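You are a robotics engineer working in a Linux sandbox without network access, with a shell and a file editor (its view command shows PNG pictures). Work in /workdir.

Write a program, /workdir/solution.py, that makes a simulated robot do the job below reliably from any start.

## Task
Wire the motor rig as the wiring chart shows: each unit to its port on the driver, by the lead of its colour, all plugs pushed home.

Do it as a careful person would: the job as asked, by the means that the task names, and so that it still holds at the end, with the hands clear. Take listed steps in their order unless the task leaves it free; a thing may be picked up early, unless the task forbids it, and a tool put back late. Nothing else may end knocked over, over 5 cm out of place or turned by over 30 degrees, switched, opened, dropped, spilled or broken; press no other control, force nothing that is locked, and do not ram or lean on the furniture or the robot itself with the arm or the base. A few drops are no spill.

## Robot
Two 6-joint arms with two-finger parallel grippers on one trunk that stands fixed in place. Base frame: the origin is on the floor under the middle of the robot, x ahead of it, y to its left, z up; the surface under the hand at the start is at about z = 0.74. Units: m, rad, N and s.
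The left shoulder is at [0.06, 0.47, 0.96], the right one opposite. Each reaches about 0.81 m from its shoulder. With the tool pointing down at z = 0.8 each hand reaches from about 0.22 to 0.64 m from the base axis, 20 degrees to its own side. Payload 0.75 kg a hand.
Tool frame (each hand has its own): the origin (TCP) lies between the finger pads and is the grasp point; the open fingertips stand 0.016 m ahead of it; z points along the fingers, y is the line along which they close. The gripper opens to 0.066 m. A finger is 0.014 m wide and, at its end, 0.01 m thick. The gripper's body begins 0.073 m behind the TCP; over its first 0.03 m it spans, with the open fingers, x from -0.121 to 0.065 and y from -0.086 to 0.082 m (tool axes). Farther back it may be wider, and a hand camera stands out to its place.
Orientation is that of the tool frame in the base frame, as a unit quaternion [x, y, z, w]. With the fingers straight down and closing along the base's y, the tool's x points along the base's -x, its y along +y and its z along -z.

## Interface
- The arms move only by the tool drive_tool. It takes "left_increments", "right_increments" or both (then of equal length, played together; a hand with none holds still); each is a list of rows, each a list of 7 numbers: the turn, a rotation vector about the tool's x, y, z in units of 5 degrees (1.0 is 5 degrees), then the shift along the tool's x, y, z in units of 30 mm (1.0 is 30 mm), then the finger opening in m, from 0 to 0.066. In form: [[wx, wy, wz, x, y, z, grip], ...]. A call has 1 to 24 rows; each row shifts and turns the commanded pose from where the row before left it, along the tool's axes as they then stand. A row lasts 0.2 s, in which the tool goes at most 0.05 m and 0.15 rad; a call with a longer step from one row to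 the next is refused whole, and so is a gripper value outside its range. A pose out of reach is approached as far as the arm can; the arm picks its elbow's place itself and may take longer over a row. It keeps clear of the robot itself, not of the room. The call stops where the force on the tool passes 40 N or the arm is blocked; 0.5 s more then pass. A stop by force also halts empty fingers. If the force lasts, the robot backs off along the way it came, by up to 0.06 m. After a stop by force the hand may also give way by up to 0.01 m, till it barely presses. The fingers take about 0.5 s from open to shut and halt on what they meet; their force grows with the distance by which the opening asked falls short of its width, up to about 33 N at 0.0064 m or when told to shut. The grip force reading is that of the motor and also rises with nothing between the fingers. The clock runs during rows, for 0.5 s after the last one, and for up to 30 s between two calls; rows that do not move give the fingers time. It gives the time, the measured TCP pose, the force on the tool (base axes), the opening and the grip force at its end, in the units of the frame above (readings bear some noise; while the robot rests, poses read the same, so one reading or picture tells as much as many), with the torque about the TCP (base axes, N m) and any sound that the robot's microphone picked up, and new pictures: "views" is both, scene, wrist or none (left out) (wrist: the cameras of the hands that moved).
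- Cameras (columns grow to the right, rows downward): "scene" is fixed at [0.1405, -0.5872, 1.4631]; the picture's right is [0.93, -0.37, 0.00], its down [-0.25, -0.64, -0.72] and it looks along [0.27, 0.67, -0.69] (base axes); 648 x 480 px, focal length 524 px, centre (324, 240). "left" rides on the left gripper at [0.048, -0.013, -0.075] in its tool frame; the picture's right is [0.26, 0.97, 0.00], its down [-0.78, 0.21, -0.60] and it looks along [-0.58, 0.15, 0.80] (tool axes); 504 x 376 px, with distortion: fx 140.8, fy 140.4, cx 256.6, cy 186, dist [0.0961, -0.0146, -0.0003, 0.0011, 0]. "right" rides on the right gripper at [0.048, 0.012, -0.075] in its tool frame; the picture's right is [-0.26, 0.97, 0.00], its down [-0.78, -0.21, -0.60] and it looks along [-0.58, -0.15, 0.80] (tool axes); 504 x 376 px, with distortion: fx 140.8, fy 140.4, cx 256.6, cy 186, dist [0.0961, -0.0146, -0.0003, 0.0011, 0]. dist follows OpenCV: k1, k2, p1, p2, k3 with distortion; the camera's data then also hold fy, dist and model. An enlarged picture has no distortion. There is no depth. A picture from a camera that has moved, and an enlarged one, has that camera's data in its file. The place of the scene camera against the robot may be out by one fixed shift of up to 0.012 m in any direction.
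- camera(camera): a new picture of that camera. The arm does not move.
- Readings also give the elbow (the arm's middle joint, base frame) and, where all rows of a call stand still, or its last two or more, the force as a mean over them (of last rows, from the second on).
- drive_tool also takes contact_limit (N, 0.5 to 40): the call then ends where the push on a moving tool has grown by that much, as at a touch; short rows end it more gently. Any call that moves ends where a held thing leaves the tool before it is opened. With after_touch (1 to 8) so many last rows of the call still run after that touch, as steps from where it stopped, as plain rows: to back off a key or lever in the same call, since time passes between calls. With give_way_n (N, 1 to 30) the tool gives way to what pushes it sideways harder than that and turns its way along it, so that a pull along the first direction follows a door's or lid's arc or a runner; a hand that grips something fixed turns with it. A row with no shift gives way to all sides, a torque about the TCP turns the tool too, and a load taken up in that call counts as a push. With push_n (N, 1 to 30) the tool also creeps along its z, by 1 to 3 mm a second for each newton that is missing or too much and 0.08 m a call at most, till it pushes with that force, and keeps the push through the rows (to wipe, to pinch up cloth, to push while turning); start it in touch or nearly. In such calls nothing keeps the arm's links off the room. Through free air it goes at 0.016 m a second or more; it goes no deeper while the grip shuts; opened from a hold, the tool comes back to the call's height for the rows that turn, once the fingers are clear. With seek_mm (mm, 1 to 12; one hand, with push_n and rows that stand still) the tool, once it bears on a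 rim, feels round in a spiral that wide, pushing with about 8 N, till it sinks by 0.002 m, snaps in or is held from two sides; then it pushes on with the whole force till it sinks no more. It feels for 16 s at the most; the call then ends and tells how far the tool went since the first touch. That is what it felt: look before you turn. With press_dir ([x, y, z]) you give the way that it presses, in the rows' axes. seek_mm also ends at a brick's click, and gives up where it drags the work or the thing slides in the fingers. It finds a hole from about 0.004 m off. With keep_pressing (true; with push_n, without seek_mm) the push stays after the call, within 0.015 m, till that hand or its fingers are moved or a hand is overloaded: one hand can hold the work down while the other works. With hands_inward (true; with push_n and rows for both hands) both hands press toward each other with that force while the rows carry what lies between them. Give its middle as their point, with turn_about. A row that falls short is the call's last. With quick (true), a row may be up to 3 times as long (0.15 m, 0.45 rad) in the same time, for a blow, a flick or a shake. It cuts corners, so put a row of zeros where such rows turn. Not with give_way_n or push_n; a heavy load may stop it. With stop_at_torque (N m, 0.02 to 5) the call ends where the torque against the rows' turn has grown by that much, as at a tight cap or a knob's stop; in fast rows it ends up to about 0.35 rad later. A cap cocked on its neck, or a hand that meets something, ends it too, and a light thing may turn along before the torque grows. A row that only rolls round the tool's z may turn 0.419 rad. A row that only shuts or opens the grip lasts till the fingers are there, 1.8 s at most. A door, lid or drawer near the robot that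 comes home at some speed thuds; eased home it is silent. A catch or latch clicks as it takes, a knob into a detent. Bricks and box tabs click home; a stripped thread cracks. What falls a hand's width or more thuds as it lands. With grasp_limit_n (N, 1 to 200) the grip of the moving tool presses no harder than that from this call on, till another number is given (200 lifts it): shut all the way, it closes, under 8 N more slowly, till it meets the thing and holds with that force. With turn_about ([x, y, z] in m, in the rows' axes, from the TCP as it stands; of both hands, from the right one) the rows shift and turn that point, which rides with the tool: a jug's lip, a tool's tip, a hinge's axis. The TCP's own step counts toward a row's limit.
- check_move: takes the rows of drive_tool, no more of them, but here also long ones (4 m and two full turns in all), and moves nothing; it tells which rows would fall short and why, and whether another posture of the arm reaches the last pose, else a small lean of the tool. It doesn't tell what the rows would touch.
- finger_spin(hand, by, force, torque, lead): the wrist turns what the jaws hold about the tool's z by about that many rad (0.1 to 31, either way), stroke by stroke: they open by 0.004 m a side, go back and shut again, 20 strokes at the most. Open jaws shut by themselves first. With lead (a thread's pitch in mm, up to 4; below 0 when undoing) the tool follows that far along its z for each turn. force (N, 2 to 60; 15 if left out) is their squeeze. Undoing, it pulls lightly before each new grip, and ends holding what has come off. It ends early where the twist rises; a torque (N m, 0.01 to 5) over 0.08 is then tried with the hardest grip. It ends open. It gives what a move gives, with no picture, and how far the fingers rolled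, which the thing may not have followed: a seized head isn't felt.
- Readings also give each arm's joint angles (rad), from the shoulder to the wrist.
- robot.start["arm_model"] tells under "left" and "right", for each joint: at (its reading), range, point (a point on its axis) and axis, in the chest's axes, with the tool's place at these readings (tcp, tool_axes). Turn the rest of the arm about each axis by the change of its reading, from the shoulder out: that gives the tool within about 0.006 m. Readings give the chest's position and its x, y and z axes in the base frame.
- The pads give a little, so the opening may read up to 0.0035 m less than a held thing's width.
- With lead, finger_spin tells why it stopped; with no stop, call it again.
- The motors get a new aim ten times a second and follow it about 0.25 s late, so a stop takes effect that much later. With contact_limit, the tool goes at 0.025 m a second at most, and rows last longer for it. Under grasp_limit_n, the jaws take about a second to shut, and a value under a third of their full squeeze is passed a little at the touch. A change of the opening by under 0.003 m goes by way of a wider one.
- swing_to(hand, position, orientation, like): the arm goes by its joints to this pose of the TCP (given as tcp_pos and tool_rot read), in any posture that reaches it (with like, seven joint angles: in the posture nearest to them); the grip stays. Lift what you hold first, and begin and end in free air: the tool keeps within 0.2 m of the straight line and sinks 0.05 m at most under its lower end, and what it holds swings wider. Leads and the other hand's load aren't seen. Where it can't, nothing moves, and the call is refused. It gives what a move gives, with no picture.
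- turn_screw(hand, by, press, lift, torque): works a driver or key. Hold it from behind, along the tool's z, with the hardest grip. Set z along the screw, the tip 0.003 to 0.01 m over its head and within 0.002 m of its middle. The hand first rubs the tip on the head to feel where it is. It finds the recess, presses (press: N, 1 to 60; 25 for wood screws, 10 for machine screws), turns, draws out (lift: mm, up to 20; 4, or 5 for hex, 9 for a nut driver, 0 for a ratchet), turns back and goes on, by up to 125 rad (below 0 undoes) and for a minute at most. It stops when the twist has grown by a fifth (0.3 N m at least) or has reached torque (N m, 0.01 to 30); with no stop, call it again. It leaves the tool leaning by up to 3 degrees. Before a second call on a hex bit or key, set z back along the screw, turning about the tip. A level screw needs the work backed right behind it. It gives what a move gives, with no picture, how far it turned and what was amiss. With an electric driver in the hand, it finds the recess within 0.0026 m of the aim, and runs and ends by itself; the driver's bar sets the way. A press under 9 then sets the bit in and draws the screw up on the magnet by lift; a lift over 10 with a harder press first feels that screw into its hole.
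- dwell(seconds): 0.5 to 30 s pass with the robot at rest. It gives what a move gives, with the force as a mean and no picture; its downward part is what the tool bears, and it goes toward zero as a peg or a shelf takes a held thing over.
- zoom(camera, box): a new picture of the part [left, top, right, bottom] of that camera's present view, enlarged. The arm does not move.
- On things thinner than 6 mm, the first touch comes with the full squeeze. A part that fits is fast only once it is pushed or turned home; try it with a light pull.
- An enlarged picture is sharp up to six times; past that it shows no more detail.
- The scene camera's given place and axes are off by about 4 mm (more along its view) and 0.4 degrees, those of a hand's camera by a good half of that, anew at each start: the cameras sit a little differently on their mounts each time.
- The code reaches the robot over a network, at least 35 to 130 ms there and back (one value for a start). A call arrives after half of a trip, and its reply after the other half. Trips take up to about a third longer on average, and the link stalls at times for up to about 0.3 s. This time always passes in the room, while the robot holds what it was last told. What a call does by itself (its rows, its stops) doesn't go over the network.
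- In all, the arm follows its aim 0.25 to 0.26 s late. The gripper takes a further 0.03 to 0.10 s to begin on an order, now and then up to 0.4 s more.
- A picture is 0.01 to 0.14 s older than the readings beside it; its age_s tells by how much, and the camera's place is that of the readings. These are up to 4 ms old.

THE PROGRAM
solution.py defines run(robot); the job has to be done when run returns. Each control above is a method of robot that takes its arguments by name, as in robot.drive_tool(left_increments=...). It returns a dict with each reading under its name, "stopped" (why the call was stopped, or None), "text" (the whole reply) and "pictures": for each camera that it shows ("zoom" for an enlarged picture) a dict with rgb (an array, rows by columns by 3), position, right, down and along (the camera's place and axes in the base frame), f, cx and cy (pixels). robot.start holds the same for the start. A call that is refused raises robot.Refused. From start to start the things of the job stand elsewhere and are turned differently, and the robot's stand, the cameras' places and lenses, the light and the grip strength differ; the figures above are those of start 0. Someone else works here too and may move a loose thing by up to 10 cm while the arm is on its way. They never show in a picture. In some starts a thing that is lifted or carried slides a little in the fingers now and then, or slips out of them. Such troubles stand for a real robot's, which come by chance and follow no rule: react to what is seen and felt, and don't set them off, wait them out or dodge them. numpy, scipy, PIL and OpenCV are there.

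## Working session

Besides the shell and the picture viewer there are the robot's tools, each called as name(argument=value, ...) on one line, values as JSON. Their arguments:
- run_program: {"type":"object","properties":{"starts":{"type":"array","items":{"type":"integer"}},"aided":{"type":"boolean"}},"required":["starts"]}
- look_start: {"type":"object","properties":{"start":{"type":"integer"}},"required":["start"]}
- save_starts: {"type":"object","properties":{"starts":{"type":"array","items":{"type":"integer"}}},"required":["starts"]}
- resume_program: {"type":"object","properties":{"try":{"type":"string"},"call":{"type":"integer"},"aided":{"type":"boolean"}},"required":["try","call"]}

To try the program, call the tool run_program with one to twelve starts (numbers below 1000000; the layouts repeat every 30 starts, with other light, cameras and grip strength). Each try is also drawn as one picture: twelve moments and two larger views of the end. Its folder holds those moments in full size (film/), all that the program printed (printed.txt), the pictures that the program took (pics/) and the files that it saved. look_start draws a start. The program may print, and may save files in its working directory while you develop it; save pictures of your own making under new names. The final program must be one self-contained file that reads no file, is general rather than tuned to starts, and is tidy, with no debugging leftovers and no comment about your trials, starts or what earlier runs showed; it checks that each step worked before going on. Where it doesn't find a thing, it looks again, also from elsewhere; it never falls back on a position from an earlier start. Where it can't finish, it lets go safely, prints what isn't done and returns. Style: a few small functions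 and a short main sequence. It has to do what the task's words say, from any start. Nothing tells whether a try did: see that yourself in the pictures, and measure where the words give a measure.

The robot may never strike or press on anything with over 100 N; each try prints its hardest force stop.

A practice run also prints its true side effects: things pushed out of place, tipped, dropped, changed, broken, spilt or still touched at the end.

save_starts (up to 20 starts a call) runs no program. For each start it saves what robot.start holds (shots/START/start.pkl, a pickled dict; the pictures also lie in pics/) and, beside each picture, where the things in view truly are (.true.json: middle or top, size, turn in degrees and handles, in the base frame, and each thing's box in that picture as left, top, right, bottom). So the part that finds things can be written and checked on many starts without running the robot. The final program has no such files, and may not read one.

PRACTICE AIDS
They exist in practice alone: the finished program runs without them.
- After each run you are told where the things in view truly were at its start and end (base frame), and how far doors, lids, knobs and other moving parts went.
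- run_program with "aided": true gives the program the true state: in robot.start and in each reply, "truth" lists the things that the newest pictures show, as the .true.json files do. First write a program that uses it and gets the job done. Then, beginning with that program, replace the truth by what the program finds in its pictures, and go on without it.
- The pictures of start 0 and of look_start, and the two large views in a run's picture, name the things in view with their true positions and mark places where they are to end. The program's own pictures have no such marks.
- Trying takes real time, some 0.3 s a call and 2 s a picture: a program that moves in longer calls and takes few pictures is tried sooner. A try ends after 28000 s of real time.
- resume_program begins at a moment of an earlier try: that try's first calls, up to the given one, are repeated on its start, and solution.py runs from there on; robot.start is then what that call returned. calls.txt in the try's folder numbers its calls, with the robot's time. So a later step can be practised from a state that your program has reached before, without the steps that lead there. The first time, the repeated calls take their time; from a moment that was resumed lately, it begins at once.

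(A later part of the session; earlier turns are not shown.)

```bash
cd /workdir && sed -n 420,900p main.py
```

```text
        x, y, _ = lattice(xs, ys).T[..., None]
        return view.sample(C[:, None, None] + x * axes[:, None] + y * sides[:, :, None], image)

    body, hidden = (at(image, (-9, -4, 1, 6, 11), (-4.2, -1.5, 1.5, 4.2)).mean(2) for image in (own, covered))
    around = 0.7 * at(own, (-10, -3, 3, 10), (-9, 9)).mean(2) + 0.3 * at(own, [21], (-3, 0, 3)).mean(2)
    relief = at(dark, (-17, -20, -23), (-1, 1)).max(2) * (1 - at(own, [-21], (-1, 1)).mean(2) / 2)
    cord = at(own + 0.6 * covered, [-31], (-3, -1.5, 0, 1.5, 3)).max(2)
    return np.clip(body / 0.6, 0, 1) * body / (1.01 - hidden) * (1 - around) * (0.4 + 0.4 * relief + 0.2 * cord)


def spot_plugs(view, colour, wired):
    """The plugs of one colour that lie on the bench in this view, the surest first."""
    def hidden(T, P):
        return view.sample(carry(T, P), grown(covered, 1)) > 0.5

    known = view.fingers.copy()
    for name in wired:
        cv2.fillConvexPoly(known, np.int32(outline(view, pose(p=seat(name)), BODY + RELIEF, 1)[2]), 1)
    own = view.colours[colour] * (1 - grown(known - view.fingers, 2))
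    covered = grown(np.maximum(known, others(view.colours, colour)), 1) * (1 - own)
    P = grid(np.array([-0.176, view.T[1, 3], PLUG_Z]), 0.002 * Y, 0.002 * X, 150, 85)
    near = (norm(P - view.T[:3, 3], axis=-1) < 3 * view.T[2, 3]) & (np.abs(P[..., 1]) < 0.42)
    solid, plain = (cv2.blur(view.sample(P, image), (5, 5)) for image in (own + 0.75 * covered, own))
    C = P[near & (solid > 0.55) & (plain > 0.25)][:4000]
    if not len(C):
        return []
    bright = np.float32(view.rgb.max(2))
    shade = bright / min(np.average(bright, weights=own), view.wood[0])
    dark = np.maximum(np.clip(2.6 - 4 * shade, 0, 1) * (1 - known), 0.4 * covered) * (1 - own)
    turns = np.array([turn(a * Z) for a in np.arange(0, 360, 10) * DEG])
    score, found = plug_scores(view, C, turns, own, covered, dark), []
    for _ in range(4):
        k, a = np.unravel_index(score.argmax(), score.shape)
        if score[k, a] < 0.35:
            break
        T, share = fit_plug(view, pose(turns[a], C[k]), colour, lying, lattice(range(-6, 7), range(-3, 4)),
                            lattice([0], (0, 350), range(-240, 241, 80)), hidden)
        both = np.array([T[:3, :3], T[:3, :3] * [-1, -1, 1]])
        looks = plug_scores(view, T[None, :3, 3], both, own, covered, dark)[0]
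        log("    spot", colour, desc(T), round(share, 2), looks.round(2))  #D
        if view.sees(carry(T, lattice((-26, 26), [0]))).all():
            found.append(Plug(colour, share * looks.max(), pose(both[looks.argmax()], T[:3, 3])))
            DEV.spots.append((colour, found[-1].pose, share, looks.max()))  #D
        apart = np.abs((C - C[k]) @ turns[a])
        score[(apart[:, 0] < 0.02) & (apart[:, 1] < 0.008)] = 0
    return sorted((plug for plug in found if plug.sure > 0.28), key=lambda plug: -plug.sure)


class Bench:
    """Where the leads' colours and the loose plugs were last seen."""
    places = grid(np.array([-0.15, 0, 0.004]), 0.002 * Y, 0.002 * X, 220, 80)
    beside = lattice(range(-8, 13, 2), (-16, -14, -12, -10, -8, 8, 10, 12, 14, 16))  # where the fingers go
    over = lattice(range(-26, 25, 2), range(-6, 7, 2))

    def __init__(self):
        self.own = {colour: np.zeros(self.places.shape[:2], np.float32) for colour in TINTS}
        self.foreign, self.loose = dict(self.own), {colour: [] for colour in TINTS}

    def at(self, image, P):
        return read(image, (P - self.places[0, 0])[..., 1::-1] / 0.002)

    def note(self, view, missing, wired):
        """Takes in what a view shows. Of each colour, so many plugs are missing from their sockets."""
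        def may_be_there(plug):
            plain = self.at(np.float32(shown), carry(plug.pose, 1.3 * self.over)).min() == 1
            body = carry(plug.pose, lattice(range(-12, 13, 2), (-2, 0, 2)))
            coloured = self.at(self.own[plug.colour], body).mean() > 0.3
            return coloured and not (plain and norm(plug.pose[:3, 3] - view.T[:3, 3]) < 0.18)

        rays = unit(self.places - view.T[:3, 3])
        shown = view.sees(self.places) & (view.sample(self.places, view.fingers) == 0) & (rays[..., 2] < -0.45)
        for colour, known in self.loose.items():
            self.own[colour][shown] = view.sample(self.places, view.colours[colour])[shown]
            seen, plugs = spot_plugs(view, colour, wired) if missing[colour] else [], []
            for plug in seen:  #D
                DEV.mark(view, plug.pose)  #D
            kept = [plug._replace(sure=0.97 * plug.sure) for plug in known if may_be_there(plug)]
            for plug in sorted(seen + kept, key=lambda plug: -plug.sure - 0.3 * any(plug is other for other in seen)):
                if all(norm(plug.pose[:3, 3] - other.pose[:3, 3]) > 0.013 for other in plugs):
                    plugs.append(plug)
            self.loose[colour] = plugs[:missing[colour]]
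        self.foreign = {colour: others(self.own, colour) for colour in TINTS}

    def crowding(self, T, colour, reach=0.03, own=True):
        """A cost for the cords that lie over a plug or a piece of cord at T, or where the fingers would go."""
        over, beside = carry(T, self.over[np.abs(self.over[:, 0]) < reach]), carry(T, self.beside)
        length = self.at(self.foreign[colour], over).sum() + self.at(self.foreign[colour], beside).sum() / 2
        if own:
            length += self.at(self.own[colour], beside) @ (np.abs(self.beside[:, 1]) > 0.011) / 2
        return 2 * np.sqrt(1 + length) - 2

    def strikes(self, T, plug):
        """Whether the fingers at T would come down on any loose plug but this one."""
        bodies = (carry(inv(T) @ other.pose, lattice(range(-18, 19, 6), [0], [2]))
                  for plugs in self.loose.values() for other in plugs if other is not plug)
        return any(clearance(P, AJAR).min() < 0.005 for P in bodies)

    def trace(self, plug):
        """Follows a plug's cord. Yields its plain parts: the length from the plug, and a pose facing that way."""
        own = blur(self.own[plug.colour], 0.6)
        image = np.maximum(own, 0.45 * grown(self.foreign[plug.colour], 1))
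        paths, angles, scores = carry(plug.pose, -0.024 * X)[None, None], np.array([heading(plug.pose)]), np.zeros(1)
        for _ in range(30):
            parent, bend = np.repeat(np.arange(len(paths)), 9), np.resize([-6, -4, -2, -1, 0, 1, 2, 4, 6], 9 * len(paths))
            angles = angles[parent] + 0.12 * bend
            ends = paths[parent, -1] - 0.005 * np.c_[np.cos(angles), np.sin(angles), 0 * angles]
            scores = scores[parent] + self.at(image, ends) - 0.04 * np.abs(bend) ** 1.5
            best = np.argsort(-scores)[:400]
            paths, angles, scores = np.concatenate([paths[parent], ends[:, None]], 1)[best], angles[best], scores[best]
        path = paths[0] * [1, 1, 0] + PLUG_Z * Z
        DEV.cords.append(paths[0])  #D
        for k in range(4, len(path) - 2, 2):
            if self.at(own, path[k - 1:k + 2]).mean() > 0.5 and self.at(image, path[:k]).mean() > 0.45:
                dx, dy, _ = path[k - 2] - path[k + 2]
                yield 0.024 + 0.005 * k, pose(turn(np.arctan2(dy, dx) * Z), path[k])

    def pieces(self, plug):
        """Yields, as trace does, any straight pieces of a plug's cord that are far enough out to lie on the bench."""
        C = self.places[(self.own[plug.colour] > 0.6) & (self.places[..., 0] < -0.07)] + 0.002 * Z
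        turns = np.array([turn(a * Z) for a in np.arange(0, 180, 12) * DEG])
        while len(C):
            P = C[:, None, None] + lattice(range(-10, 11, 2), [0]) @ turns.swapaxes(1, 2)
            score = self.at(blur(self.own[plug.colour], 0.8), P).mean(2)
            k, a = np.unravel_index(score.argmax(), score.shape)
            if score[k, a] < 0.5:
                break
            way = plug.pose[:3, 3] - C[k]
            yield norm(way), pose(turns[a] @ turn(np.pi * (turns[a, :, 0] @ way < 0) * Z), C[k])
            C = C[norm(C - C[k], axis=1) > 0.015]


# ---------------------------------------------------------------- the arms

class Arm:
    """An arm's model, with the joint offsets, camera mount and place of the rig that its pictures show."""

    def __init__(self, start, name):
        self.name, self.side = name, 1 if name == "left" else -1
        model, chest = start["arm_model"][name], np.array(start["chest position"])
        self.at, self.limits, points, axes = (np.array(model[k])[JOINTS] for k in ("at", "range", "point", "axis"))
        self.points, self.axes = points + chest, unit(axes)
        self.zero = pose(Rotation.from_matrix(np.transpose(model["tool_axes"])).as_matrix(), model["tcp"] + chest)
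        self.lens = start["pictures"][name]
        self.take(start)
        self.mount = inv(self.read) @ camera_pose(self.lens)
        # six joint offsets, six errors of the camera's mount, the rig's place and yaw in the base frame
        self.fix = np.r_[np.zeros(12), 0.5, -0.04, 0.74, 0]
        self.doubt = np.diag(np.r_[np.array([0.6, 0.6, 0.8, 2.5, 2.5, 2.5]) * DEG,
                                   [0.002] * 3, [0.3 * DEG] * 3, 0.2, 0.2, 0.003, 1 * DEG] ** 2)
        self.seen_at = self.q

    def take(self, reply):
        readings = ("tool_rot", "tcp_pos", "joint angles", "opening", "ft_force")
        rot, pos, angles, self.opening, self.force = (reply[f"{self.name}_{k}"] for k in readings)
        self.read = pose(Rotation.from_quat(rot).as_matrix(), pos)
        self.q = self.solve(self.read, np.array(angles)[JOINTS])[0]
        self.moment, self.time = reply[f"{self.name}_moment"], reply["time_s"]  #D

    def chain(self, q):
        """The tool's pose in the base frame at these joint angles, and the Jacobian."""
        T, points, axes = np.eye(4), [], []
        for point, axis, angle in zip(self.points, self.axes, q - self.at):
            points.append(carry(T, point))
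            axes.append(T[:3, :3] @ axis)
            R = turn(axis * angle)
            T = T @ pose(R, point - R @ point)
        T = T @ self.zero
        return T, np.vstack([np.cross(axes, T[:3, 3] - points).T, np.transpose(axes)])

    def solve(self, T, q):
        """The joint angles near q that put the tool at T (base frame), and whether they do."""
        for _ in range(25):
            now, J = self.chain(q)
            miss = offset(now, T)
            if norm(miss) < 1e-6:
                return q, True
            step = J.T @ np.linalg.solve(J @ J.T + 1e-6 * np.eye(6), miss)
            q = q + step / max(1, np.abs(step).max() / 0.4)
        return q, False

    def rig(self, fix=None):
        fix = self.fix if fix is None else fix
        return pose(turn(fix[15] * Z), fix[12:15])

    def tool(self, q=None, fix=None):
        """Where the tool truly is, in the rig's frame."""
        q, fix = self.q if q is None else q, self.fix if fix is None else fix
        return inv(self.rig(fix)) @ self.chain(q + fix[:6])[0]

    def eye(self, q=None, fix=None):
        return self.tool(q, fix) @ nudge(self.mount, (self.fix if fix is None else fix)[6:12])

    def joints_for(self, T, q):
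        return self.solve(self.rig() @ T, q + self.fix[:6])[0] - self.fix[:6]

    def wrist(self, T):
        """The way from the shoulder to the wrist with the tool at T, in the base frame."""
        return backed(self.rig() @ T, norm(self.zero[:3, 3] - self.points[4]))[:3, 3] - self.points[1]

    def strain(self, T):
        """A cost for working with the arm nearly straight."""
        return max(norm(self.wrist(T)) - 0.54, 0) / 0.04

    def posture(self, T):
        """Joint angles for T with the elbow up and the wrist bent down, clear of all limits; else None."""
        way, T = self.wrist(T), self.rig() @ T
        if not 0.2 < norm(way) < 0.588:
            return None
        bearing = np.arctan2(way[1], way[0])
        roll = (bearing - np.arctan2(T[0, 1], -T[1, 1]) + 2 * np.pi) % (2 * np.pi) - np.pi
        q, solved = self.solve(T, np.array([bearing, 0.5, 1.5, 0, 0.9, roll]))
        q = q - self.fix[:6]
        q[5] = (q[5] + np.pi) % (2 * np.pi) - np.pi
        inside = np.all((q > self.limits[:, 0] + 0.06) & (q < self.limits[:, 1] - 0.06))
        return q if solved and inside and abs(q[3]) < 1.3 and q[4] > 0.2 else None

    def register(self, view, reaches=None, least=2):
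        """Corrects the model by the marks in a view (a Kalman step). Tells whether enough of them fitted."""
        def misses(step):
            T = self.eye(view.q, self.fix + root @ step)
            D = rays @ T[:3, :3].T
            return (T[:3, 3] - D * T[0, 3] / D[:, :1] - P)[:, 1:] * weights

        drift = 0.1 + min(np.abs(view.q - self.seen_at).max() / 0.5, 1)
        root = np.linalg.cholesky(self.doubt + np.diag(np.r_[[0.06] * 3, [0.25] * 3, [0] * 10] ** 2 * DEG ** 2 * drift))
        if reaches is None:
            P = np.array([0, view.T[1, 3], SOCKET_Z])
            spread = norm([carry(self.eye(view.q, self.fix + d) @ inv(view.T), P) - P for d in root.T])
            widest = np.clip(3 * spread, 0.005, 0.018)
            reaches = [widest] + [r for r in (0.006, 0.0025) if r < 0.7 * widest]
        step, good = np.zeros(16), 0
        for reach in reaches:
            marks, good = match_marks(view, reach), 0
            if sum(m[0] != "edge" for m in marks) < least:
                break
            kinds, P, rays, weights = map(np.array, zip(*marks))
            for k in range(8):
                miss = misses(step).ravel()
                J = np.array([misses(step + 1e-4 * e).ravel() - miss for e in np.eye(16)]).T / 1e-4
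                trust = 1 / (1 + (miss / (max(1.5, reach / 0.002) * max(1, 4 - k))) ** 2)
                H = J.T @ (J * trust[:, None]) + np.eye(16)
                step = step - np.linalg.solve(H, J.T @ (trust * miss) + step)
            view.T = self.eye(view.q, self.fix + root @ step)
            good = np.sum((kinds != "edge") & (np.abs(misses(step)).max(1) < 3))
        before = self.tool(view.q)  #D
        if good >= least:
            self.fix, self.doubt, self.seen_at = self.fix + root @ step, root @ inv(H) @ root.T, view.q
        view.T = self.eye(view.q)
        e = offset(before, self.tool(view.q))  #D
        log("    register", good, [sum(m[0] == k for m in marks) for k in ("socket", "label", "edge")], mm(reaches[0]), "moved", mm(e[:3]), dg(e[3:]), "chi", round(norm(step), 1))  #D
        return good >= least


class Hand(Arm):
    """Moves an arm and takes its pictures."""

    def __init__(self, robot, name):
        super().__init__(robot.start, name)
        self.robot, self.aim, self.grip = robot, self.read, WIDE
        self.friction, self.wood = FRICTION.copy(), np.ones(3)
        self.held = None  # the pose, in the tool's frame, of the plug in the fingers
        self.heard_pop = False  # the sound of a plug that comes out of its socket

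    def send(self, aims, rest, **options):
        """Plays a path of commanded poses (base frame), then some rows at rest."""
        rows = []
        for aim in aims:
            way, start = offset(self.aim, aim), self.aim
            n = int(max(norm(way[:3]) / 0.048, norm(way[3:]) / 0.145)) + 1
            for k in range(1, n + 1):
                aim = nudge(start, way * k / n)
                step, self.aim = offset(np.eye(4), inv(self.aim) @ aim), aim
                rows.append([*(step[3:] / (5 * DEG)), *(step[:3] / 0.03), self.grip])
        rows = np.array(rows + [[0] * 6 + [self.grip]] * rest, float).tolist()
        for k in range(0, len(rows), 24):
            try:
                reply = self.robot.drive_tool(**{f"{self.name}_increments": rows[k:k + 24]}, **options)
            except self.robot.Refused as refusal:
                self.aim = self.read
                raise Setback(f"a move was refused: {refusal}")
            self.take(reply)
            self.heard_pop |= "heard: pop" in reply["text"]
            if reply["stopped"]:
                log("STOPPED", reply["stopped"], self.force)  #D
                self.aim = self.read
                raise Setback(f"the {self.name} arm was stopped")
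            if "out of reach" in reply["text"]:
                log("SHORT", [v for k, v in reply.items() if "out of reach" in k])  #D
                self.aim = self.at_ease()
                return

    def lead(self):
        return self.solve(self.aim, self.q)[0] - self.q

    def at_ease(self):
        """The aim that holds the arm where it is."""
        return self.chain(self.q + self.friction.mean(0))[0]

    def move(self, T, pace=0.035, rest=1, touching=False, push=0, **options):
        """Takes the tool straight to T. The aim leads each joint by its friction, and by what it takes
        to push that many newtons along X."""
        start, goal = self.q, self.posture(T)
        if goal is None:
            goal = self.joints_for(T, start)
            if norm(offset(self.tool(goal), T)) > 1e-4 or np.abs(goal - start).max() > 1:
                raise Setback(f"out of the {self.name} arm's reach")
        here = self.tool()[:3, 3]
        n = int(max(norm(T[:3, 3] - here) / pace, np.abs(goal - start).max() / 0.11)) + 1
        q, lead, aims = start, self.lead(), []
        for part in np.arange(1, n + 1) / n:
            between = start + part * (goal - start)
            q_next = self.joints_for(pose(self.tool(between)[:3, :3], here + part * (T[:3, 3] - here)), between)
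            q_next = q_next if np.abs(q_next - between).max() < 0.5 else between
            speed, q = (q_next - q) * n, q_next
            middle, band = self.friction.mean(0), 0.35 * np.diff(self.friction, axis=0)[0]
            lead = np.where(speed > 0.001, self.friction[1],
                            np.where(speed < -0.001, self.friction[0], np.clip(lead, middle - band, middle + band)))
            strain = self.chain(q)[1][:3].T @ self.rig()[:3, 0] * push / STIFFNESS
            aims.append(self.chain(q + lead + strain)[0])
        self.send(aims, rest, **options)
        if rest and not touching:
            self.learn(speed)
        e = offset(self.tool(), T)  #D
        log("    move", self.name[0], mm(T[:3, 3] - here), "to", mm(T[:3, 3]), "left", mm(e[:3]), dg(e[3:]), "F", self.force)  #D
        DEV.move(self, start, q, speed, touching, push, rest, n)  #D

    def learn(self, speed):
        """The true aim strays from the reckoned one. After a free move, the joints' lag shows how far."""
        lead, way = self.lead(), np.array([speed < -0.003, speed > 0.003])
        due = np.where(way.any(0), (way * self.friction).sum(0), np.clip(lead, *self.friction))
        excess = np.clip(lead - due, -0.015, 0.015)
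        self.aim = self.chain(self.q + lead - 0.55 * excess)[0]
        self.friction = np.clip(self.friction + 0.08 * way * excess, *np.sort([0.5 * FRICTION, 1.6 * FRICTION], axis=0))

    def relax(self):
        """Takes the pressure off whatever the tool bears on."""
        self.send([self.at_ease()], 1)

    def go(self, T, within=0.01):
        """Moves to T and comes to rest there."""
        for _ in range(4):
            self.move(T, rest=2)
            if norm(offset(self.tool(), T)[:3]) < within:
                return
        raise Setback(f"the {self.name} hand did not get there")

    def fingers(self, opening, squeeze=200):
        self.grip = opening
        self.send([], 2, grasp_limit_n=squeeze)

    def look(self, points):
        """An enlarged picture of the part of the room that holds these points."""
        Q = carry(inv(self.eye()), np.reshape(points, (-1, 3)))
        xy = np.clip(Q[:, :2] / np.maximum(Q[:, 2:], 1e-3), -1.7, 1.7)
        r2, (k1, k2) = np.minimum((xy ** 2).sum(1, keepdims=True), 3), self.lens["dist"][:2]
        uv = xy * (1 + k1 * r2 + k2 * r2 ** 2) * self.lens["f"] + [self.lens["cx"], self.lens["cy"]]
        size = np.array(self.lens["rgb"].shape[1::-1])
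        box = np.r_[np.clip(uv.min(0), 0, size - 40), np.clip(uv.max(0), 40, size)]
        pic = self.robot.zoom(camera=self.name, box=box.tolist())["pictures"]["zoom"]
        q = self.solve(camera_pose(pic) @ inv(self.mount), self.q)[0]
        view = View(pic, self, q)
        DEV.view(self, view)  #D
        return view

    def reaches(self, T):
        """Whether the hand gets down to T and away again, without coming near the robot's trunk."""
        return (self.rig() @ backed(T, 0.11))[0, 3] > 0.25 and all(self.posture(P) is not None for P in (T, backed(T, 0.085)))

    def hovers_over(self, T):
        gap = offset(self.tool(), backed(T, HOVER))
        return norm(gap[:3]) < 0.025 and norm(gap[3:]) < 0.45

    def middle(self):
        """The y of the robot's middle."""
        return inv(self.rig())[1, 3]

    def rise(self, height=0.12):
        T = self.tool()
        if T[2, 3] < height - 0.02:
            self.move(shifted(T, [min(0, -0.04 - T[0, 3]) / 2, 0, height - T[2, 3]]), rest=0)

    def park(self):
        T = pose(leaning(0), [-0.16, self.middle() + 0.34 * self.side, 0.27])
        if norm(offset(self.tool(), T)) > 0.06:
            self.rise()
            self.go(T, 0.03)


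# ---------------------------------------------------------------- planning

def gripper_points():
    """Points on the fingers, the rail and both cameras, in the tool's frame."""
    fingers = [lattice((-7 - 17 * k, 0, 7 + 17 * k), [s * y for s in (-1, 1) for y in (11, 18 + 20 * k)], [16 - 70 * k])
               for k in np.linspace(0, 1, 7)]
    return np.vstack(fingers + [lattice((-26, 0, 26), (-86, -65, -45, 45, 65, 86), [-73]), lattice((-38, 38), (-30, 30), [-73]),
                                lattice((40, 65), (-27, 27), (-60, -85)), lattice((-121, -100, -80), (-25, 0, 25), (-90, -135))])


GRIPPER = gripper_points()


def clearance(P, opening):
    """How far points in the tool's frame lie outside the wedge that the fingers span."""
    x, y, z = np.moveaxis(P, -1, 0)
    k = (0.016 - z) / 0.07
    return np.max([np.abs(x) - 0.007 - 0.017 * k, np.abs(y) - opening / 2 - 0.01 - 0.017 * k, z - 0.016], axis=0)


def risk(T, wired, opening=AJAR):
    """What speaks against the tool standing at T: infinite where it would strike the rig or a plug in it."""
    x, y, z = carry(T, GRIPPER).T
    top = np.where(x < 0.008, TOP_Z + 0.005, np.where(np.abs(y) < 0.14, 0.088, 0.114))
    if np.any((np.abs(y) < 0.36) & (x > -0.003) & (z < top) | (x > 0.108)):
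        return np.inf
    cost = 8 * np.any((y > 0.41) & (z < 0.1))  # the bench to the left of the rig is in other use
    for name in wired:
        gaps = clearance(carry(inv(T), SOCKETS[name] - np.arange(0.004, 0.06, 0.008)[:, None] * X), opening)
        cost += np.inf if min(gaps[:4].min() - 0.009, gaps[4] - 0.005) < 0 else 2 * (gaps[4:].min() < 0.004)
    return cost


def grasp_pose(plug, tilt, yaw):
    """The tool's pose with the fingers' ends either side of a plug, down on the bench."""
    R = leaning(tilt, yaw)
    return pose(R, plug[:3, 3] - R[:, 2] * (0.016 - (PLUG_Z - 0.0005) / np.cos(tilt)))


def holding(grip, place, roll=0.0):
    """The tool's pose that holds a plug (at grip in the tool's frame) level, with its middle at place."""
    axis = grip[:3, 0]
    R = leaning(np.arctan(axis[2] / -axis[0]), np.pi * (axis[0] > 0))
    R = turn(roll * X) @ turn(np.cross(R @ axis, X)) @ R
    return pose(R, place - R @ grip[:3, 3])


def seat(name):
    """The place of a plug that is home in this socket."""
    return SOCKETS[name] - SHOULDER * X


def roll_for(hand, grip, name):
    """The least roll about the plug with which the hand reaches a socket, or None."""
    if grip[0, 0] < 0 and 13 * DEG < np.arcsin(grip[2, 0]) < 42 * DEG:
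        for roll in -hand.side * np.array([0, 6, 12, 18]) * DEG:
            ends = (holding(grip, seat(name) + d, roll) for d in ([0.003, 0, 0], [-0.015, 0, 0.05], [-0.035, 0, 0]))
            if all(hand.posture(T) is not None for T in ends):
                return roll


def opening_for(T, plug):
    return AJAR + 0.024 * abs(T[:3, 1] @ plug[:3, 0])


def grasps(hand, plug, wired, tilts, twists):
    """The ways in which a hand can take a plug off the bench: (cost, tool pose, the plug's pose once gripped).
    Twisted fingers turn the plug as they shut; at a twist of 180 degrees they hold it back to front."""
    for tilt, twist in product(tilts, twists):
        T = grasp_pose(plug, tilt * DEG, heading(plug) + twist * DEG)
        askew = (twist + 90) % 180 - 90
        cost = risk(T, wired, opening_for(T, plug)) + abs(tilt - 25) / 20 + abs(askew) / 15 + (twist != askew)
        if cost < np.inf and hand.reaches(T):
            yield cost + hand.strain(T), T, gripped(T, plug)


def gripped(T, plug):
    """The pose, in the tool's frame, that a plug takes when the fingers shut on it."""
    place, axis = (inv(T) @ plug)[:3, 3] * [1, 0, 1], unit(T[:3, :3].T @ plug[:3, 0] * [1, 0, 1])
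    return pose(np.c_[axis, Y, np.cross(axis, Y)], place)


def grip_in_socket(hand, name):
    """A grip and a roll with which the hand reaches a plug in this socket, or None."""
    for tilt in (25, 19, 15):
        grip = gripped(grasp_pose(np.eye(4), tilt * DEG, 0), np.eye(4))
        roll = roll_for(hand, grip, name)
        if roll is not None:
            return grip, roll


# ---------------------------------------------------------------- handling plugs
```

```bash
cd /workdir && sed -n 900,1413p main.py
```

```text
def in_hand(hand, colour):
    """Measures where the plug sits in the fingers, starting from where it was. No other lead may lie across it."""
    def prior(T):
        held = inv(tool) @ T
        return [(held[1, 3] - hand.held[1, 3]) / 0.002, held[1, 0] / 0.06]

    def hidden(T, P):
        held, P = inv(tool) @ T, carry(inv(tool) @ T, P)
        rays = P + np.arange(0, 0.025, 0.004)[:, None, None] * unit(carry(inv(tool), view.T[:3, 3]) - P) - held[1, 3] * Y
        return np.any((clearance(rays, hand.opening) < 0) & (np.abs(rays[..., 1]) > hand.opening / 2), axis=0)

    if not 0.009 < hand.opening < 0.0122:
        raise Setback(f"the fingers do not hold the {colour} plug alone")
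    view = hand.look(carry(hand.tool() @ hand.held, lattice((-32, 34), (-22, 22))))
    tool = hand.tool(view.q)
    T, share = fit_plug(view, tool @ hand.held, colour, prior, 1.5 * lattice(range(-6, 7), (-1, 0, 1), range(-3, 4)),
                        lattice([0], range(-400, 401, 100), (-120, 0, 120)), hidden)
    g = inv(tool) @ T  #D
    log("  in hand", hand.opening, mm(g[:3, 3]), dg(np.arcsin(g[1:3, 0])), round(share, 2))  #D
    DEV.mark(view, T)  #D
    if share < 0.65:
        raise Setback(f"the {colour} plug is not seen in the fingers")
    if view.sample(carry(T, lattice(range(-24, 9, 2), (-3, 0, 3), [3])), others(view.colours, colour)).mean() > 0.07:
        raise Setback(f"another lead lies over the {colour} plug")
    hand.held = inv(tool) @ T


def take(hand, T, squeeze=200):
    """Moves the open hand along its fingers to T and shuts it there, without bearing on the bench."""
    def short():
        return hand.tool()[2, 3] - T[2, 3]

    hand.move(backed(T, 0.026), 0.015)
    hand.move(backed(T, 0.012), 0.008)
    if hand.force[2] < 8:
        hand.move(T, 0.006, touching=True)
    if 0.0012 < short() < 0.006:
        hand.move(shifted(T, -0.002 * Z), 0.006, touching=True)
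    if short() > 0.006:
        raise Setback("something is under the fingers")
    if short() > 0.0008:
        hand.relax()
    hand.fingers(0, squeeze)
    log("  shut", hand.opening, mm(short()), hand.force)  #D


def let_go(hand):
    hand.held = None
    hand.fingers(AJAR)
    hand.move(shifted(hand.tool(), [-0.008, 0, 0.045]), 0.012, rest=2)


def pick(hand, plug, T):
    """Takes a plug off the bench. If the grip is not clean, it goes back where it was."""
    take(hand, T)
    hand.held = gripped(hand.tool(), plug.pose)
    hand.move(backed(T, 0.03), 0.012, rest=2)
    try:
        in_hand(hand, plug.colour)
    except Setback:
        hand.held = None
        hand.move(shifted(T, 0.002 * Z), 0.012, touching=True)
        raise
    hand.move(backed(T, 0.09), 0.02, rest=0)


def pull(hand, T, end):
    """Draws a plug over the bench by its cord. Stops at a tug that could take another plug from its socket."""
    take(hand, T, 4)
    hand.move(shifted(nudge(T, 0.12 * offset(T, end)), 0.016 * Z), 0.01, rest=0)
    hand.move(shifted(end, 0.016 * Z), 0.007, rest=0, contact_limit=8)
    hand.move(shifted(end, 0.005 * Z), 0.01, touching=True)
    log("  pulled", hand.opening)  #D
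    let_go(hand)


def laying(grip, spot):
    """The tool's pose that lays the plug in the fingers down at this spot."""
    tilt = np.arctan(grip[2, 0] / -grip[0, 0])
    kept = np.clip(tilt, -30 * DEG, 36 * DEG)
    R = leaning(kept, heading(spot) + np.pi * (grip[0, 0] > 0))
    T = pose(R, spot[:3, 3] - R @ grip[:3, 3] + (0.001 + 0.02 * abs(np.sin(tilt - kept))) * Z)
    T[2, 3] = max(T[2, 3], 0.001 + 0.016 * np.cos(kept))
    return T


def put_down(hand, T):
    hand.rise(0.09)
    hand.go(shifted(T, 0.07 * Z))
    hand.move(shifted(T, 0.012 * Z), 0.02)
    hand.move(T, 0.006, touching=True)
    let_go(hand)


def look_at_face(hand, name):
    """Corrects the arm's model by the marks on both sides of a socket."""
    for side in (1, -1):
        hand.register(hand.look(SOCKETS[name] + lattice([0], (-32 * side, 115 * side), (-38, 30))), least=1)


def pin_error(hand, name):
    """Where the pin's tip is, from the socket's mouth."""
    return carry(hand.tool() @ hand.held, TIP) - SOCKETS[name]


def line_up(hand, colour, name, roll):
    """Brings the pin to just before the socket, always from behind so that the joints' friction stays the same."""
    for attempt in range(3):
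        for gap in (0.024, 0.016, 0.011, 0.007, 0.0035):
            hand.move(holding(hand.held, seat(name) - (PIN + gap) * X, roll), 0.012)
            if gap == 0.016:
                in_hand(hand, colour)
        log("  lined up", name, mm(pin_error(hand, name)))  #D
        if norm(pin_error(hand, name)[1:]) < 0.0013 + 0.0005 * attempt:
            return
    raise Setback(f"the pin does not come to rest before socket {name}")


def push_home(hand, name, roll):
    """Pushes the plug along its axis, harder by steps, till its shoulder meets the face. Tells if the pin went in."""
    depth = pin_error(hand, name)[0]
    for force in (2, 6, 10, 13, 16, 19, 22):
        hand.move(holding(hand.held, seat(name) + min(depth + 0.004 - PIN, 0.002) * X, roll), 0.002, touching=True, push=force)
        before, depth = depth, pin_error(hand, name)[0]
        log("  push", force, mm(pin_error(hand, name)), hand.force)  #D
        if depth - before < 0.0005 and (depth > PIN - 0.0015 and force > 12 or depth < 0.0025 and force > 9):
            break
    hand.relax()
    return depth > 0.004


def insert(hand, colour, name):
    """Carries the plug to a socket, pushes it home and lets go."""
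    for _ in range(3):
        roll = roll_for(hand, hand.held, name)
        if roll is None:
            break
        hand.go(holding(hand.held, seat(name) + [-0.025, 0, 0.05], roll), 0.005)
        look_at_face(hand, name)
        in_hand(hand, colour)
        line_up(hand, colour, name, roll)
        if push_home(hand, name, roll):
            return let_go(hand)
        hand.move(holding(hand.held, seat(name) - (PIN + 0.015) * X, roll), 0.005, touching=True)
        in_hand(hand, colour)
    raise Setback(f"the {colour} plug does not go into socket {name}")


def standing_out(hand, colour, name):
    """Looks at a socket. Gives how far its plug is from home, or None if none is seen there."""
    def prior(T):
        return np.r_[(carry(T, SHOULDER * X) - SOCKETS[name])[1:] / 0.0001, T[1:3, 0] / 0.02]

    view = hand.look(seat(name) + lattice((-40, 25), (-30, 30)))
    T, share = fit_plug(view, pose(p=seat(name)), colour, prior, lattice(range(-10, 2), (-1, 0, 1)), lattice([0], [0]))
    hue = view.sample(carry(T, lattice(range(-10, 11, 2), (-3, 0, 3))), view.colours[colour]).mean()
    log("  seated", colour, name, desc(T), round(share, 2), round(hue, 2))  #D
    DEV.mark(view, T)  #D
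    return seat(name)[0] - T[0, 3] if share + 0.5 * hue > 0.8 else None


def push_again(hand, colour, name, out):
    """Grips a plug that stands so far out of its socket, and pushes it home."""
    grip, roll = grip_in_socket(hand, name)
    plug = pose(p=seat(name) - out * X)
    try:
        take(hand, holding(grip, plug[:3, 3], roll))
        hand.held = gripped(hand.tool(), plug)
        in_hand(hand, colour)
        push_home(hand, name, roll)
    finally:
        let_go(hand)


def make_sure(hand, colour, name):
    """Looks at a socket from close by, and pushes again on a plug that stands out. Gives what standing_out gives."""
    for leeway in (0.0002, 0.0008, np.inf):
        look_at_face(hand, name)
        out = standing_out(hand, colour, name)
        if out is None or out < leeway or not grip_in_socket(hand, name):
            return out
        with suppress(Setback):
            push_again(hand, colour, name, out)


# ---------------------------------------------------------------- the job

class Job:
    """What is wanted, what is done and what has been tried."""

    def __init__(self, hands, chart):
        self.hands, self.wanted, self.wired, self.bench = hands, chart, [], Bench()
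        self.tried, self.unsure, self.sweeps, self.idle = [], [], 0, 0

    def open_sockets(self, colour):
        return [name for name, c in self.wanted.items() if c == colour and name not in self.wired]

    def use(self, hand):
        for other in self.hands:
            if other is not hand:
                other.park()
        hand.rise()

    def nearer(self, y):
        return self.hands[int(y < self.hands[0].middle())]

    def note(self, view):
        self.bench.note(view, {colour: len(self.open_sockets(colour)) for colour in TINTS}, self.wired)

    def survey(self, hand, y, x=-0.18, z=0.19, tilt=20):
        """Looks down on the stretch of the bench around y, from as near to it as the hand gets."""
        self.use(hand)
        hand.grip = WIDE
        y = hand.middle() + hand.side * np.clip((y - hand.middle()) * hand.side, -0.04, 0.3)
        poses = [pose(leaning((tilt + more) * DEG), [x, y, z]) for more in (0, -8, 8, -16, 16)]
        hand.go(max(poses, key=hand.reaches), 0.03)
        view = hand.look(y * Y + np.r_[lattice([1000 * x - 90], (-140, 140)), lattice([0], (-170, 170), [70])])
        hand.register(view)
        view.wood = hand.wood = bench_colour(view)
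        self.note(view)

    def sweep(self):
        """Looks over the whole bench, each time from other places."""
        aside, *place = ((0, -0.18, 0.19, 20), (0.04, -0.09, 0.15, 8), (-0.04, -0.17, 0.14, 32))[self.sweeps % 3]
        self.sweeps += 1
        for y in np.array([0.28, 0.1, -0.1, -0.28]) + aside:
            self.survey(self.nearer(y), y, *place)

    def span(self, colour):
        return sorted(SOCKETS[name][1] for name, c in self.wanted.items() if c == colour)

    def draping(self, colour, plug):
        """How much the lead of this colour, once wired, will be in the way of a plug: by lying over it,
        or by hooking into its lead, which is worst where the two end up far apart."""
        (a, b), (c, d), t = self.span(colour), self.span(plug.colour), np.linspace(0, 1, 25)
        cord = np.c_[np.interp(t, [0, 0.1, 0.5, 0.9, 1], [-0.02, -0.05, -0.16, -0.05, -0.02]), np.interp(t, [0.1, 0.9], [a, b])]
        over = np.exp(-(norm(cord - plug.pose[:2, 3], axis=1) / 0.03) ** 2) * np.clip(2.6 + 13 * cord[:, 0], 0.6, 2)
        return over.max() + (a - 0.05 < plug.pose[1, 3] < b + 0.05) * max(c - b, a - d, 0) / 0.03

    def turn_cost(self, colour):
        """What speaks against wiring this lead next: the plugs it will cover, less its own that others would."""
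        if len(self.open_sockets(colour)) == 1:
            return -10
        rest = [c for c in TINTS if c != colour and self.open_sockets(c)]
        harm = sum(self.draping(colour, plug) for c in rest for plug in self.bench.loose[c])
        return np.clip(harm - sum(self.draping(c, plug) for c in rest for plug in self.bench.loose[colour]), -5, 5)

    def has_slack(self, colour, place, length=0):
        """Whether a point of a lead, so far from its free plug, may go to this place."""
        return all(norm(place - SOCKETS[name]) + length < SLACK for name in self.wired if self.wanted[name] == colour)

    def direct(self, plug, twists=(0, -20, 20)):
        """The ways to take a plug straight to a socket. A first plug had best go far from its twin, and not across it."""
        names = self.open_sockets(plug.colour)
        twins = [other.pose[1, 3] for other in self.bench.loose[plug.colour] if other is not plug]
        for hand in self.hands:
            for cost, T, grip in grasps(hand, plug.pose, self.wired, (25, 31, 19, 16), twists):
                for name in names:
                    roll, y = roll_for(hand, grip, name), SOCKETS[name][1]
                    if roll is not None:
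                        upset = sum(1.5 * ((plug.pose[1, 3] - twin) * (y - twin) < 0) + max(2 - 10 * abs(y - twin), 0) for twin in twins)
                        yield Way(cost + upset + 6 * abs(roll) + hand.strain(holding(grip, seat(name))), hand, plug, plug.pose, T, name)

    def spot_cost(self, colour, spot):
        """What speaks against leaving a plug at this spot."""
        return np.mean([self.bench.crowding(shifted(spot, d * Y), colour, own=False) for d in (-0.007, 0.007)]) + abs(heading(spot))

    def handy(self, colour, spot):
        """Whether a plug that is left at about this spot can be wired from there."""
        margins = (shifted(nudge(spot, np.r_[0, 0, 0, 0, 0, s * 0.25]), 0.01 * X) for s in (1, -1))
        return all(any(self.direct(Plug(colour, 1, T), [0])) for T in margins)

    def free_spot(self, hand, grip, colour, y):
        """The tool's pose that lays a plug at a clear spot near y from which a hand can wire it, or None."""
        spots = [pose(turn(yaw * DEG * Z), place) for place in lattice(range(-190, -99, 30), range(-280, 281, 20), [6])
                 for yaw in (0, -25, 25) if self.has_slack(colour, place, 0.03)]
        for spot in sorted(spots, key=lambda spot: self.spot_cost(colour, spot) + 4 * abs(spot[1, 3] - y)):
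            T = laying(grip, spot)
            if risk(T, self.wired) == 0 and hand.reaches(T) and self.handy(colour, spot):
                return T

    def relays(self, plug):
        """The ways to take a plug only to lay it down at a better spot."""
        for hand in self.hands:
            found = sorted(grasps(hand, plug.pose, self.wired, (25, 12, 0), (0, -30, 30, 150, 180, 210)), key=lambda g: g[0])
            for cost, T, grip in found[:2]:
                if self.free_spot(hand, grip, plug.colour, plug.pose[1, 3]) is not None:
                    yield Way(cost, hand, plug, plug.pose, T)

    def pulls(self, plug, cord, again):
        """The ways to draw a plug out by one of these pieces of its cord."""
        holds = [(cost + self.bench.crowding(point, plug.colour, 0.013) + 15 * length, hand, point, T, length)
                 for length, point in cord for hand in self.hands
                 for cost, T, _ in grasps(hand, point, self.wired, (8,), (0, 180))]
        for cost, hand, point, T, length in sorted(holds, key=lambda hold: hold[0] + again(hold[1], hold[3]))[:4]:
            ends = []
            for place in point[:3, 3] * [0, 1, 1] + lattice(range(-250, -129, 20), range(-120, 121, 20)):
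                way, (dx, dy, _) = place - point[:3, 3], plug.pose[:3, 3] - place
                drawn = way @ point[:3, 0] < 0.3 * norm(way) and np.hypot(dx, dy) > length + 0.035
                if drawn and self.has_slack(plug.colour, place, length - 0.07):
                    end = pose(turn(np.arctan2(dy, dx) * Z), place)
                    spot = end @ pose(p=length * X)
                    more = self.spot_cost(plug.colour, spot) / 2 + 8 * norm(way) + 100 * max(spot[0, 3] + 0.09, 0)
                    ends.append((more, end @ inv(point) @ T))
            for more, end in sorted(ends, key=lambda end: end[0]):
                if norm(offset(T, end)[3:]) < 1.7 and risk(end, self.wired) == 0 and hand.reaches(end):
                    yield Way(cost + more, hand, plug, point, T, None, end)
                    break

    def best_way(self, plug):
        """The cheapest thing to do with a plug, or None."""
        def again(hand, T):
            """A grip that was tried before or lands on another plug is dearer, one that the hand is ready for is cheaper."""
            gaps = [offset(T, old) for old in self.tried]
            cost = sum(2.5 + 2 * (norm(gap[3:]) < 0.08) for gap in gaps if norm(gap[:3]) < 0.015)
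            return cost + 6 * self.bench.strikes(T, plug) - 2 * hand.hovers_over(T)

        crowding, ways = self.bench.crowding(plug.pose, plug.colour) + 10 * max(0.5 - plug.sure, 0), []
        kinds = [(crowding, self.direct(plug)), (crowding + 3.5, self.relays(plug)),
                 (4, self.pulls(plug, self.bench.trace(plug), again)), (9, self.pulls(plug, self.bench.pieces(plug), again))]
        for least, kind in sorted(kinds if plug.sure else kinds[3:], key=lambda kind: kind[0]):
            if all(way.cost > least + 1 for way in ways):
                ways += [way._replace(cost=least + way.cost + again(way.hand, way.grasp)) for way in kind]
        return min(ways, key=lambda way: way.cost, default=None)

    def plugs(self, colour):
        """The loose plugs of a colour. One that many sweeps have not shown is taken to be hidden by the rig's face."""
        if self.bench.loose[colour] or self.idle < 3 or not self.open_sockets(colour):
            return self.bench.loose[colour]
        across = np.average(Bench.places[..., 1], weights=self.bench.own[colour] + 1e-9)
        return [Plug(colour, 0, pose(p=[-0.02, across, PLUG_Z]))]

    def plan(self, colours):
        """The next thing to do with a lead of these colours, or None."""
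        least, best = np.inf, None
        for base, colour in sorted((self.turn_cost(colour), colour) for colour in colours):
            for plug in self.plugs(colour):
                way = self.best_way(plug) if base < least else None
                if way and base + way.cost < least:
                    least, best = base + way.cost, way
        DEV.plan(self, best, least, len(colours) > 1)  #D
        return best

    def approach(self, way):
        """Goes to look from close by, till the best way is the one that the hand is ready for. Gives that way."""
        for _ in range(3):
            self.use(way.hand)
            way.hand.grip = opening_for(way.grasp, way.grip_at)
            way.hand.move(backed(way.grasp, 0.085), rest=0)
            way.hand.go(backed(way.grasp, HOVER))
            self.note(way.hand.look(carry(way.grip_at, lattice((-80, 50), (-55, 55)))))
            old, way = way, self.plan([way.plug.colour])
            if not way or way.hand.hovers_over(way.grasp):
                break
        self.tried.append((way or old).grasp)
        if not way or not way.hand.hovers_over(way.grasp):
            raise Setback(f"the {old.plug.colour} plug is not to be had where it was seen")
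        way.hand.grip = opening_for(way.grasp, way.grip_at)
        return way

    def carry_out(self, way):
        hand, colour, self.idle = way.hand, way.plug.colour, 0
        if way.end is not None:
            return pull(hand, way.grasp, way.end)
        pick(hand, way.plug, way.grasp)
        self.bench.loose[colour] = [plug for plug in self.bench.loose[colour] if plug is not way.plug]
        if way.socket:
            self.unsure = [way.socket]
            insert(hand, colour, way.socket)
            if make_sure(hand, colour, way.socket) is not None:
                self.wired, self.unsure = self.wired + [way.socket], []

    def empty(self, hand, colour):
        """Lays down what the hand holds, at a clear spot if it reaches one."""
        with suppress(Setback):
            if hand.held is not None and hand.opening > 0.002:
                T = self.free_spot(hand, hand.held, colour, hand.tool()[1, 3])
                log("  lay aside", None if T is None else desc(T @ hand.held))  #D
                if T is not None:
                    put_down(hand, T)
        if hand.grip == 0:
            let_go(hand)

    def step(self):
        """Wires one plug, or brings it to where it can be wired from, and looks at the bench again."""
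        way = self.plan(TINTS)
        if not way:
            self.idle += 1
            if self.idle % 4 == 2:
                self.inspect(SOCKETS)
            return self.sweep()
        colour = way.plug.colour
        try:
            way = self.approach(way)
            self.carry_out(way)
        except Setback as setback:
            log("SETBACK", setback)  #D
            print("Setback:", setback)
        self.empty(way.hand, colour)
        left_at = way.hand.tool()[1, 3]
        self.inspect(self.unsure + self.wired * any(hand.heard_pop for hand in self.hands))
        places = [plug.pose[1, 3] for plug in self.bench.loose[colour]] + [left_at] * (way.socket not in self.wired)
        self.survey(way.hand, np.mean(places or [(way.grasp[1, 3] + left_at) / 2]))
        if len(self.bench.loose[colour]) < len(self.open_sockets(colour)):
            self.sweep()

    def inspect(self, names):
        """Looks at these sockets from close by and pushes on any plug that stands out. Tells if all are home."""
        home = True
        for name in [name for name in SOCKETS if name in names]:
            hands = [hand for hand in [self.nearer(SOCKETS[name][1])] + self.hands if grip_in_socket(hand, name)]
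            if not hands:
                raise Setback(f"socket {name} is out of reach")
            hand, (grip, roll) = hands[0], grip_in_socket(hands[0], name)
            self.use(hand)
            hand.grip = AJAR
            hand.go(holding(grip, seat(name) + [-0.012, 0, 0.05], roll))
            out = make_sure(hand, self.wanted[name], name)
            self.wired = [other for other in self.wired if other != name] + [name] * (out is not None)
            home &= out is not None and out < 0.0012
        self.unsure = []
        for hand in self.hands:
            hand.heard_pop = False
        return home

    def unwired(self):
        return [name for name in self.wanted if name not in self.wired]

    def work(self):
        """Goes on till an inspection finds every plug home, or nothing more can be done. Tells which it was."""
        for _ in range(60):
            DEV.checkpoint(self)  #D
            try:
                if self.unwired():
                    self.step()
                elif self.inspect(SOCKETS):
                    return True
                else:
                    self.idle += 1
                    self.sweep()
            except Setback as setback:
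                log("SETBACK outer", setback)  #D
                print("Setback:", setback)
            if self.idle > 8:
                break
        return False


def find_rig(hand):
    """Finds the rig by the word on the driver, then settles the arm's model from nearer."""
    for tilt, x, y, z in ((45, 0.35, 0.08, 0.98), (35, 0.36, 0.03, 1.0), (50, 0.38, 0.15, 0.95), (30, 0.32, 0.1, 1.04)):
        hand.go(inv(hand.rig()) @ pose(leaning(tilt * DEG), [x, y * hand.side, z]), 0.02)
        view = hand.look(lattice((-110, 110), (-270, 350), [40]))
        found, guess = find_driver(view), hand.fix.copy()
        ray = carry(found, DRIVER_WORD) - view.T[:3, 3]
        hand.fix[12:14] += (view.T[:3, 3] + ray * (TOP_Z - view.T[2, 3]) / ray[2] - DRIVER_WORD)[:2]
        view.T = inv(found) @ view.T
        if hand.register(view, (0.012, 0.012, 0.005, 0.002), 5):
            break
        hand.fix = guess
    else:
        raise Setback(f"the {hand.name} camera does not find the rig")
    for tilt, x, y, z in ((45, -0.12, 0.07, 0.16), (25, -0.07, 0.12, 0.13)):
        y = hand.middle() + y * hand.side
        hand.go(pose(leaning(tilt * DEG), [x, y, z]))
        for side in (1, -1):
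            hand.register(hand.look(y * Y + lattice([0], (-30 * side, 170 * side), (0, 80))))
    log("rig", hand.name, hand.fix[12:].round(4), dg(hand.fix[:6]), mm(hand.fix[6:9]), dg(hand.fix[9:12]))  #D
    hand.park()


def read_chart(hands):
    """The lead's colour that the wiring chart gives for each socket."""
    names = [name for name in SOCKETS if not name.isdigit()]
    for (x, z), hand in product(((-0.15, 0.39), (-0.1, 0.41), (-0.14, 0.33)), hands):
        hand.go(pose(leaning(60 * DEG), [x, hand.middle() + 0.06 * hand.side, z]), 0.02)
        view = hand.look(lattice([118], (-220, 220), (110, 340)))
        hand.park()
        units, colours, ports = (read_column(view, *column) for column in (
            (names, 136, 150, 17), (list(TINTS), -17, 120, 14), ("123456", -148, 48, 23)))
        if units and colours and ports:
            return dict(zip(units + ports, colours + colours))
    raise Setback("the chart cannot be read")


def prepare(hands):
    """Finds the rig with both hands, reads the chart and looks over the bench."""
    for hand in hands:
        hand.park()
    for hand in hands:
        find_rig(hand)
    job = Job(hands, read_chart(hands))
    job.sweep()
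    return job


def run(robot):
    robot = DEV.begin(robot)  #D
    hands = [Hand(robot, "left"), Hand(robot, "right")]
    try:
        job = DEV.resume(robot) or prepare(hands)  #D
        hands = job.hands  #D
        #F job = prepare(hands)
        if job.work():
            print("All twelve plugs are home.")
        else:
            print("Not done: the last check has not passed. Sockets without their plug:", job.unwired())
    except Setback as setback:
        print("Not done, nothing is wired:", setback)
    for hand in hands:
        with suppress(Setback):
            hand.park()
run = DEV.wrap(run)  #D
```

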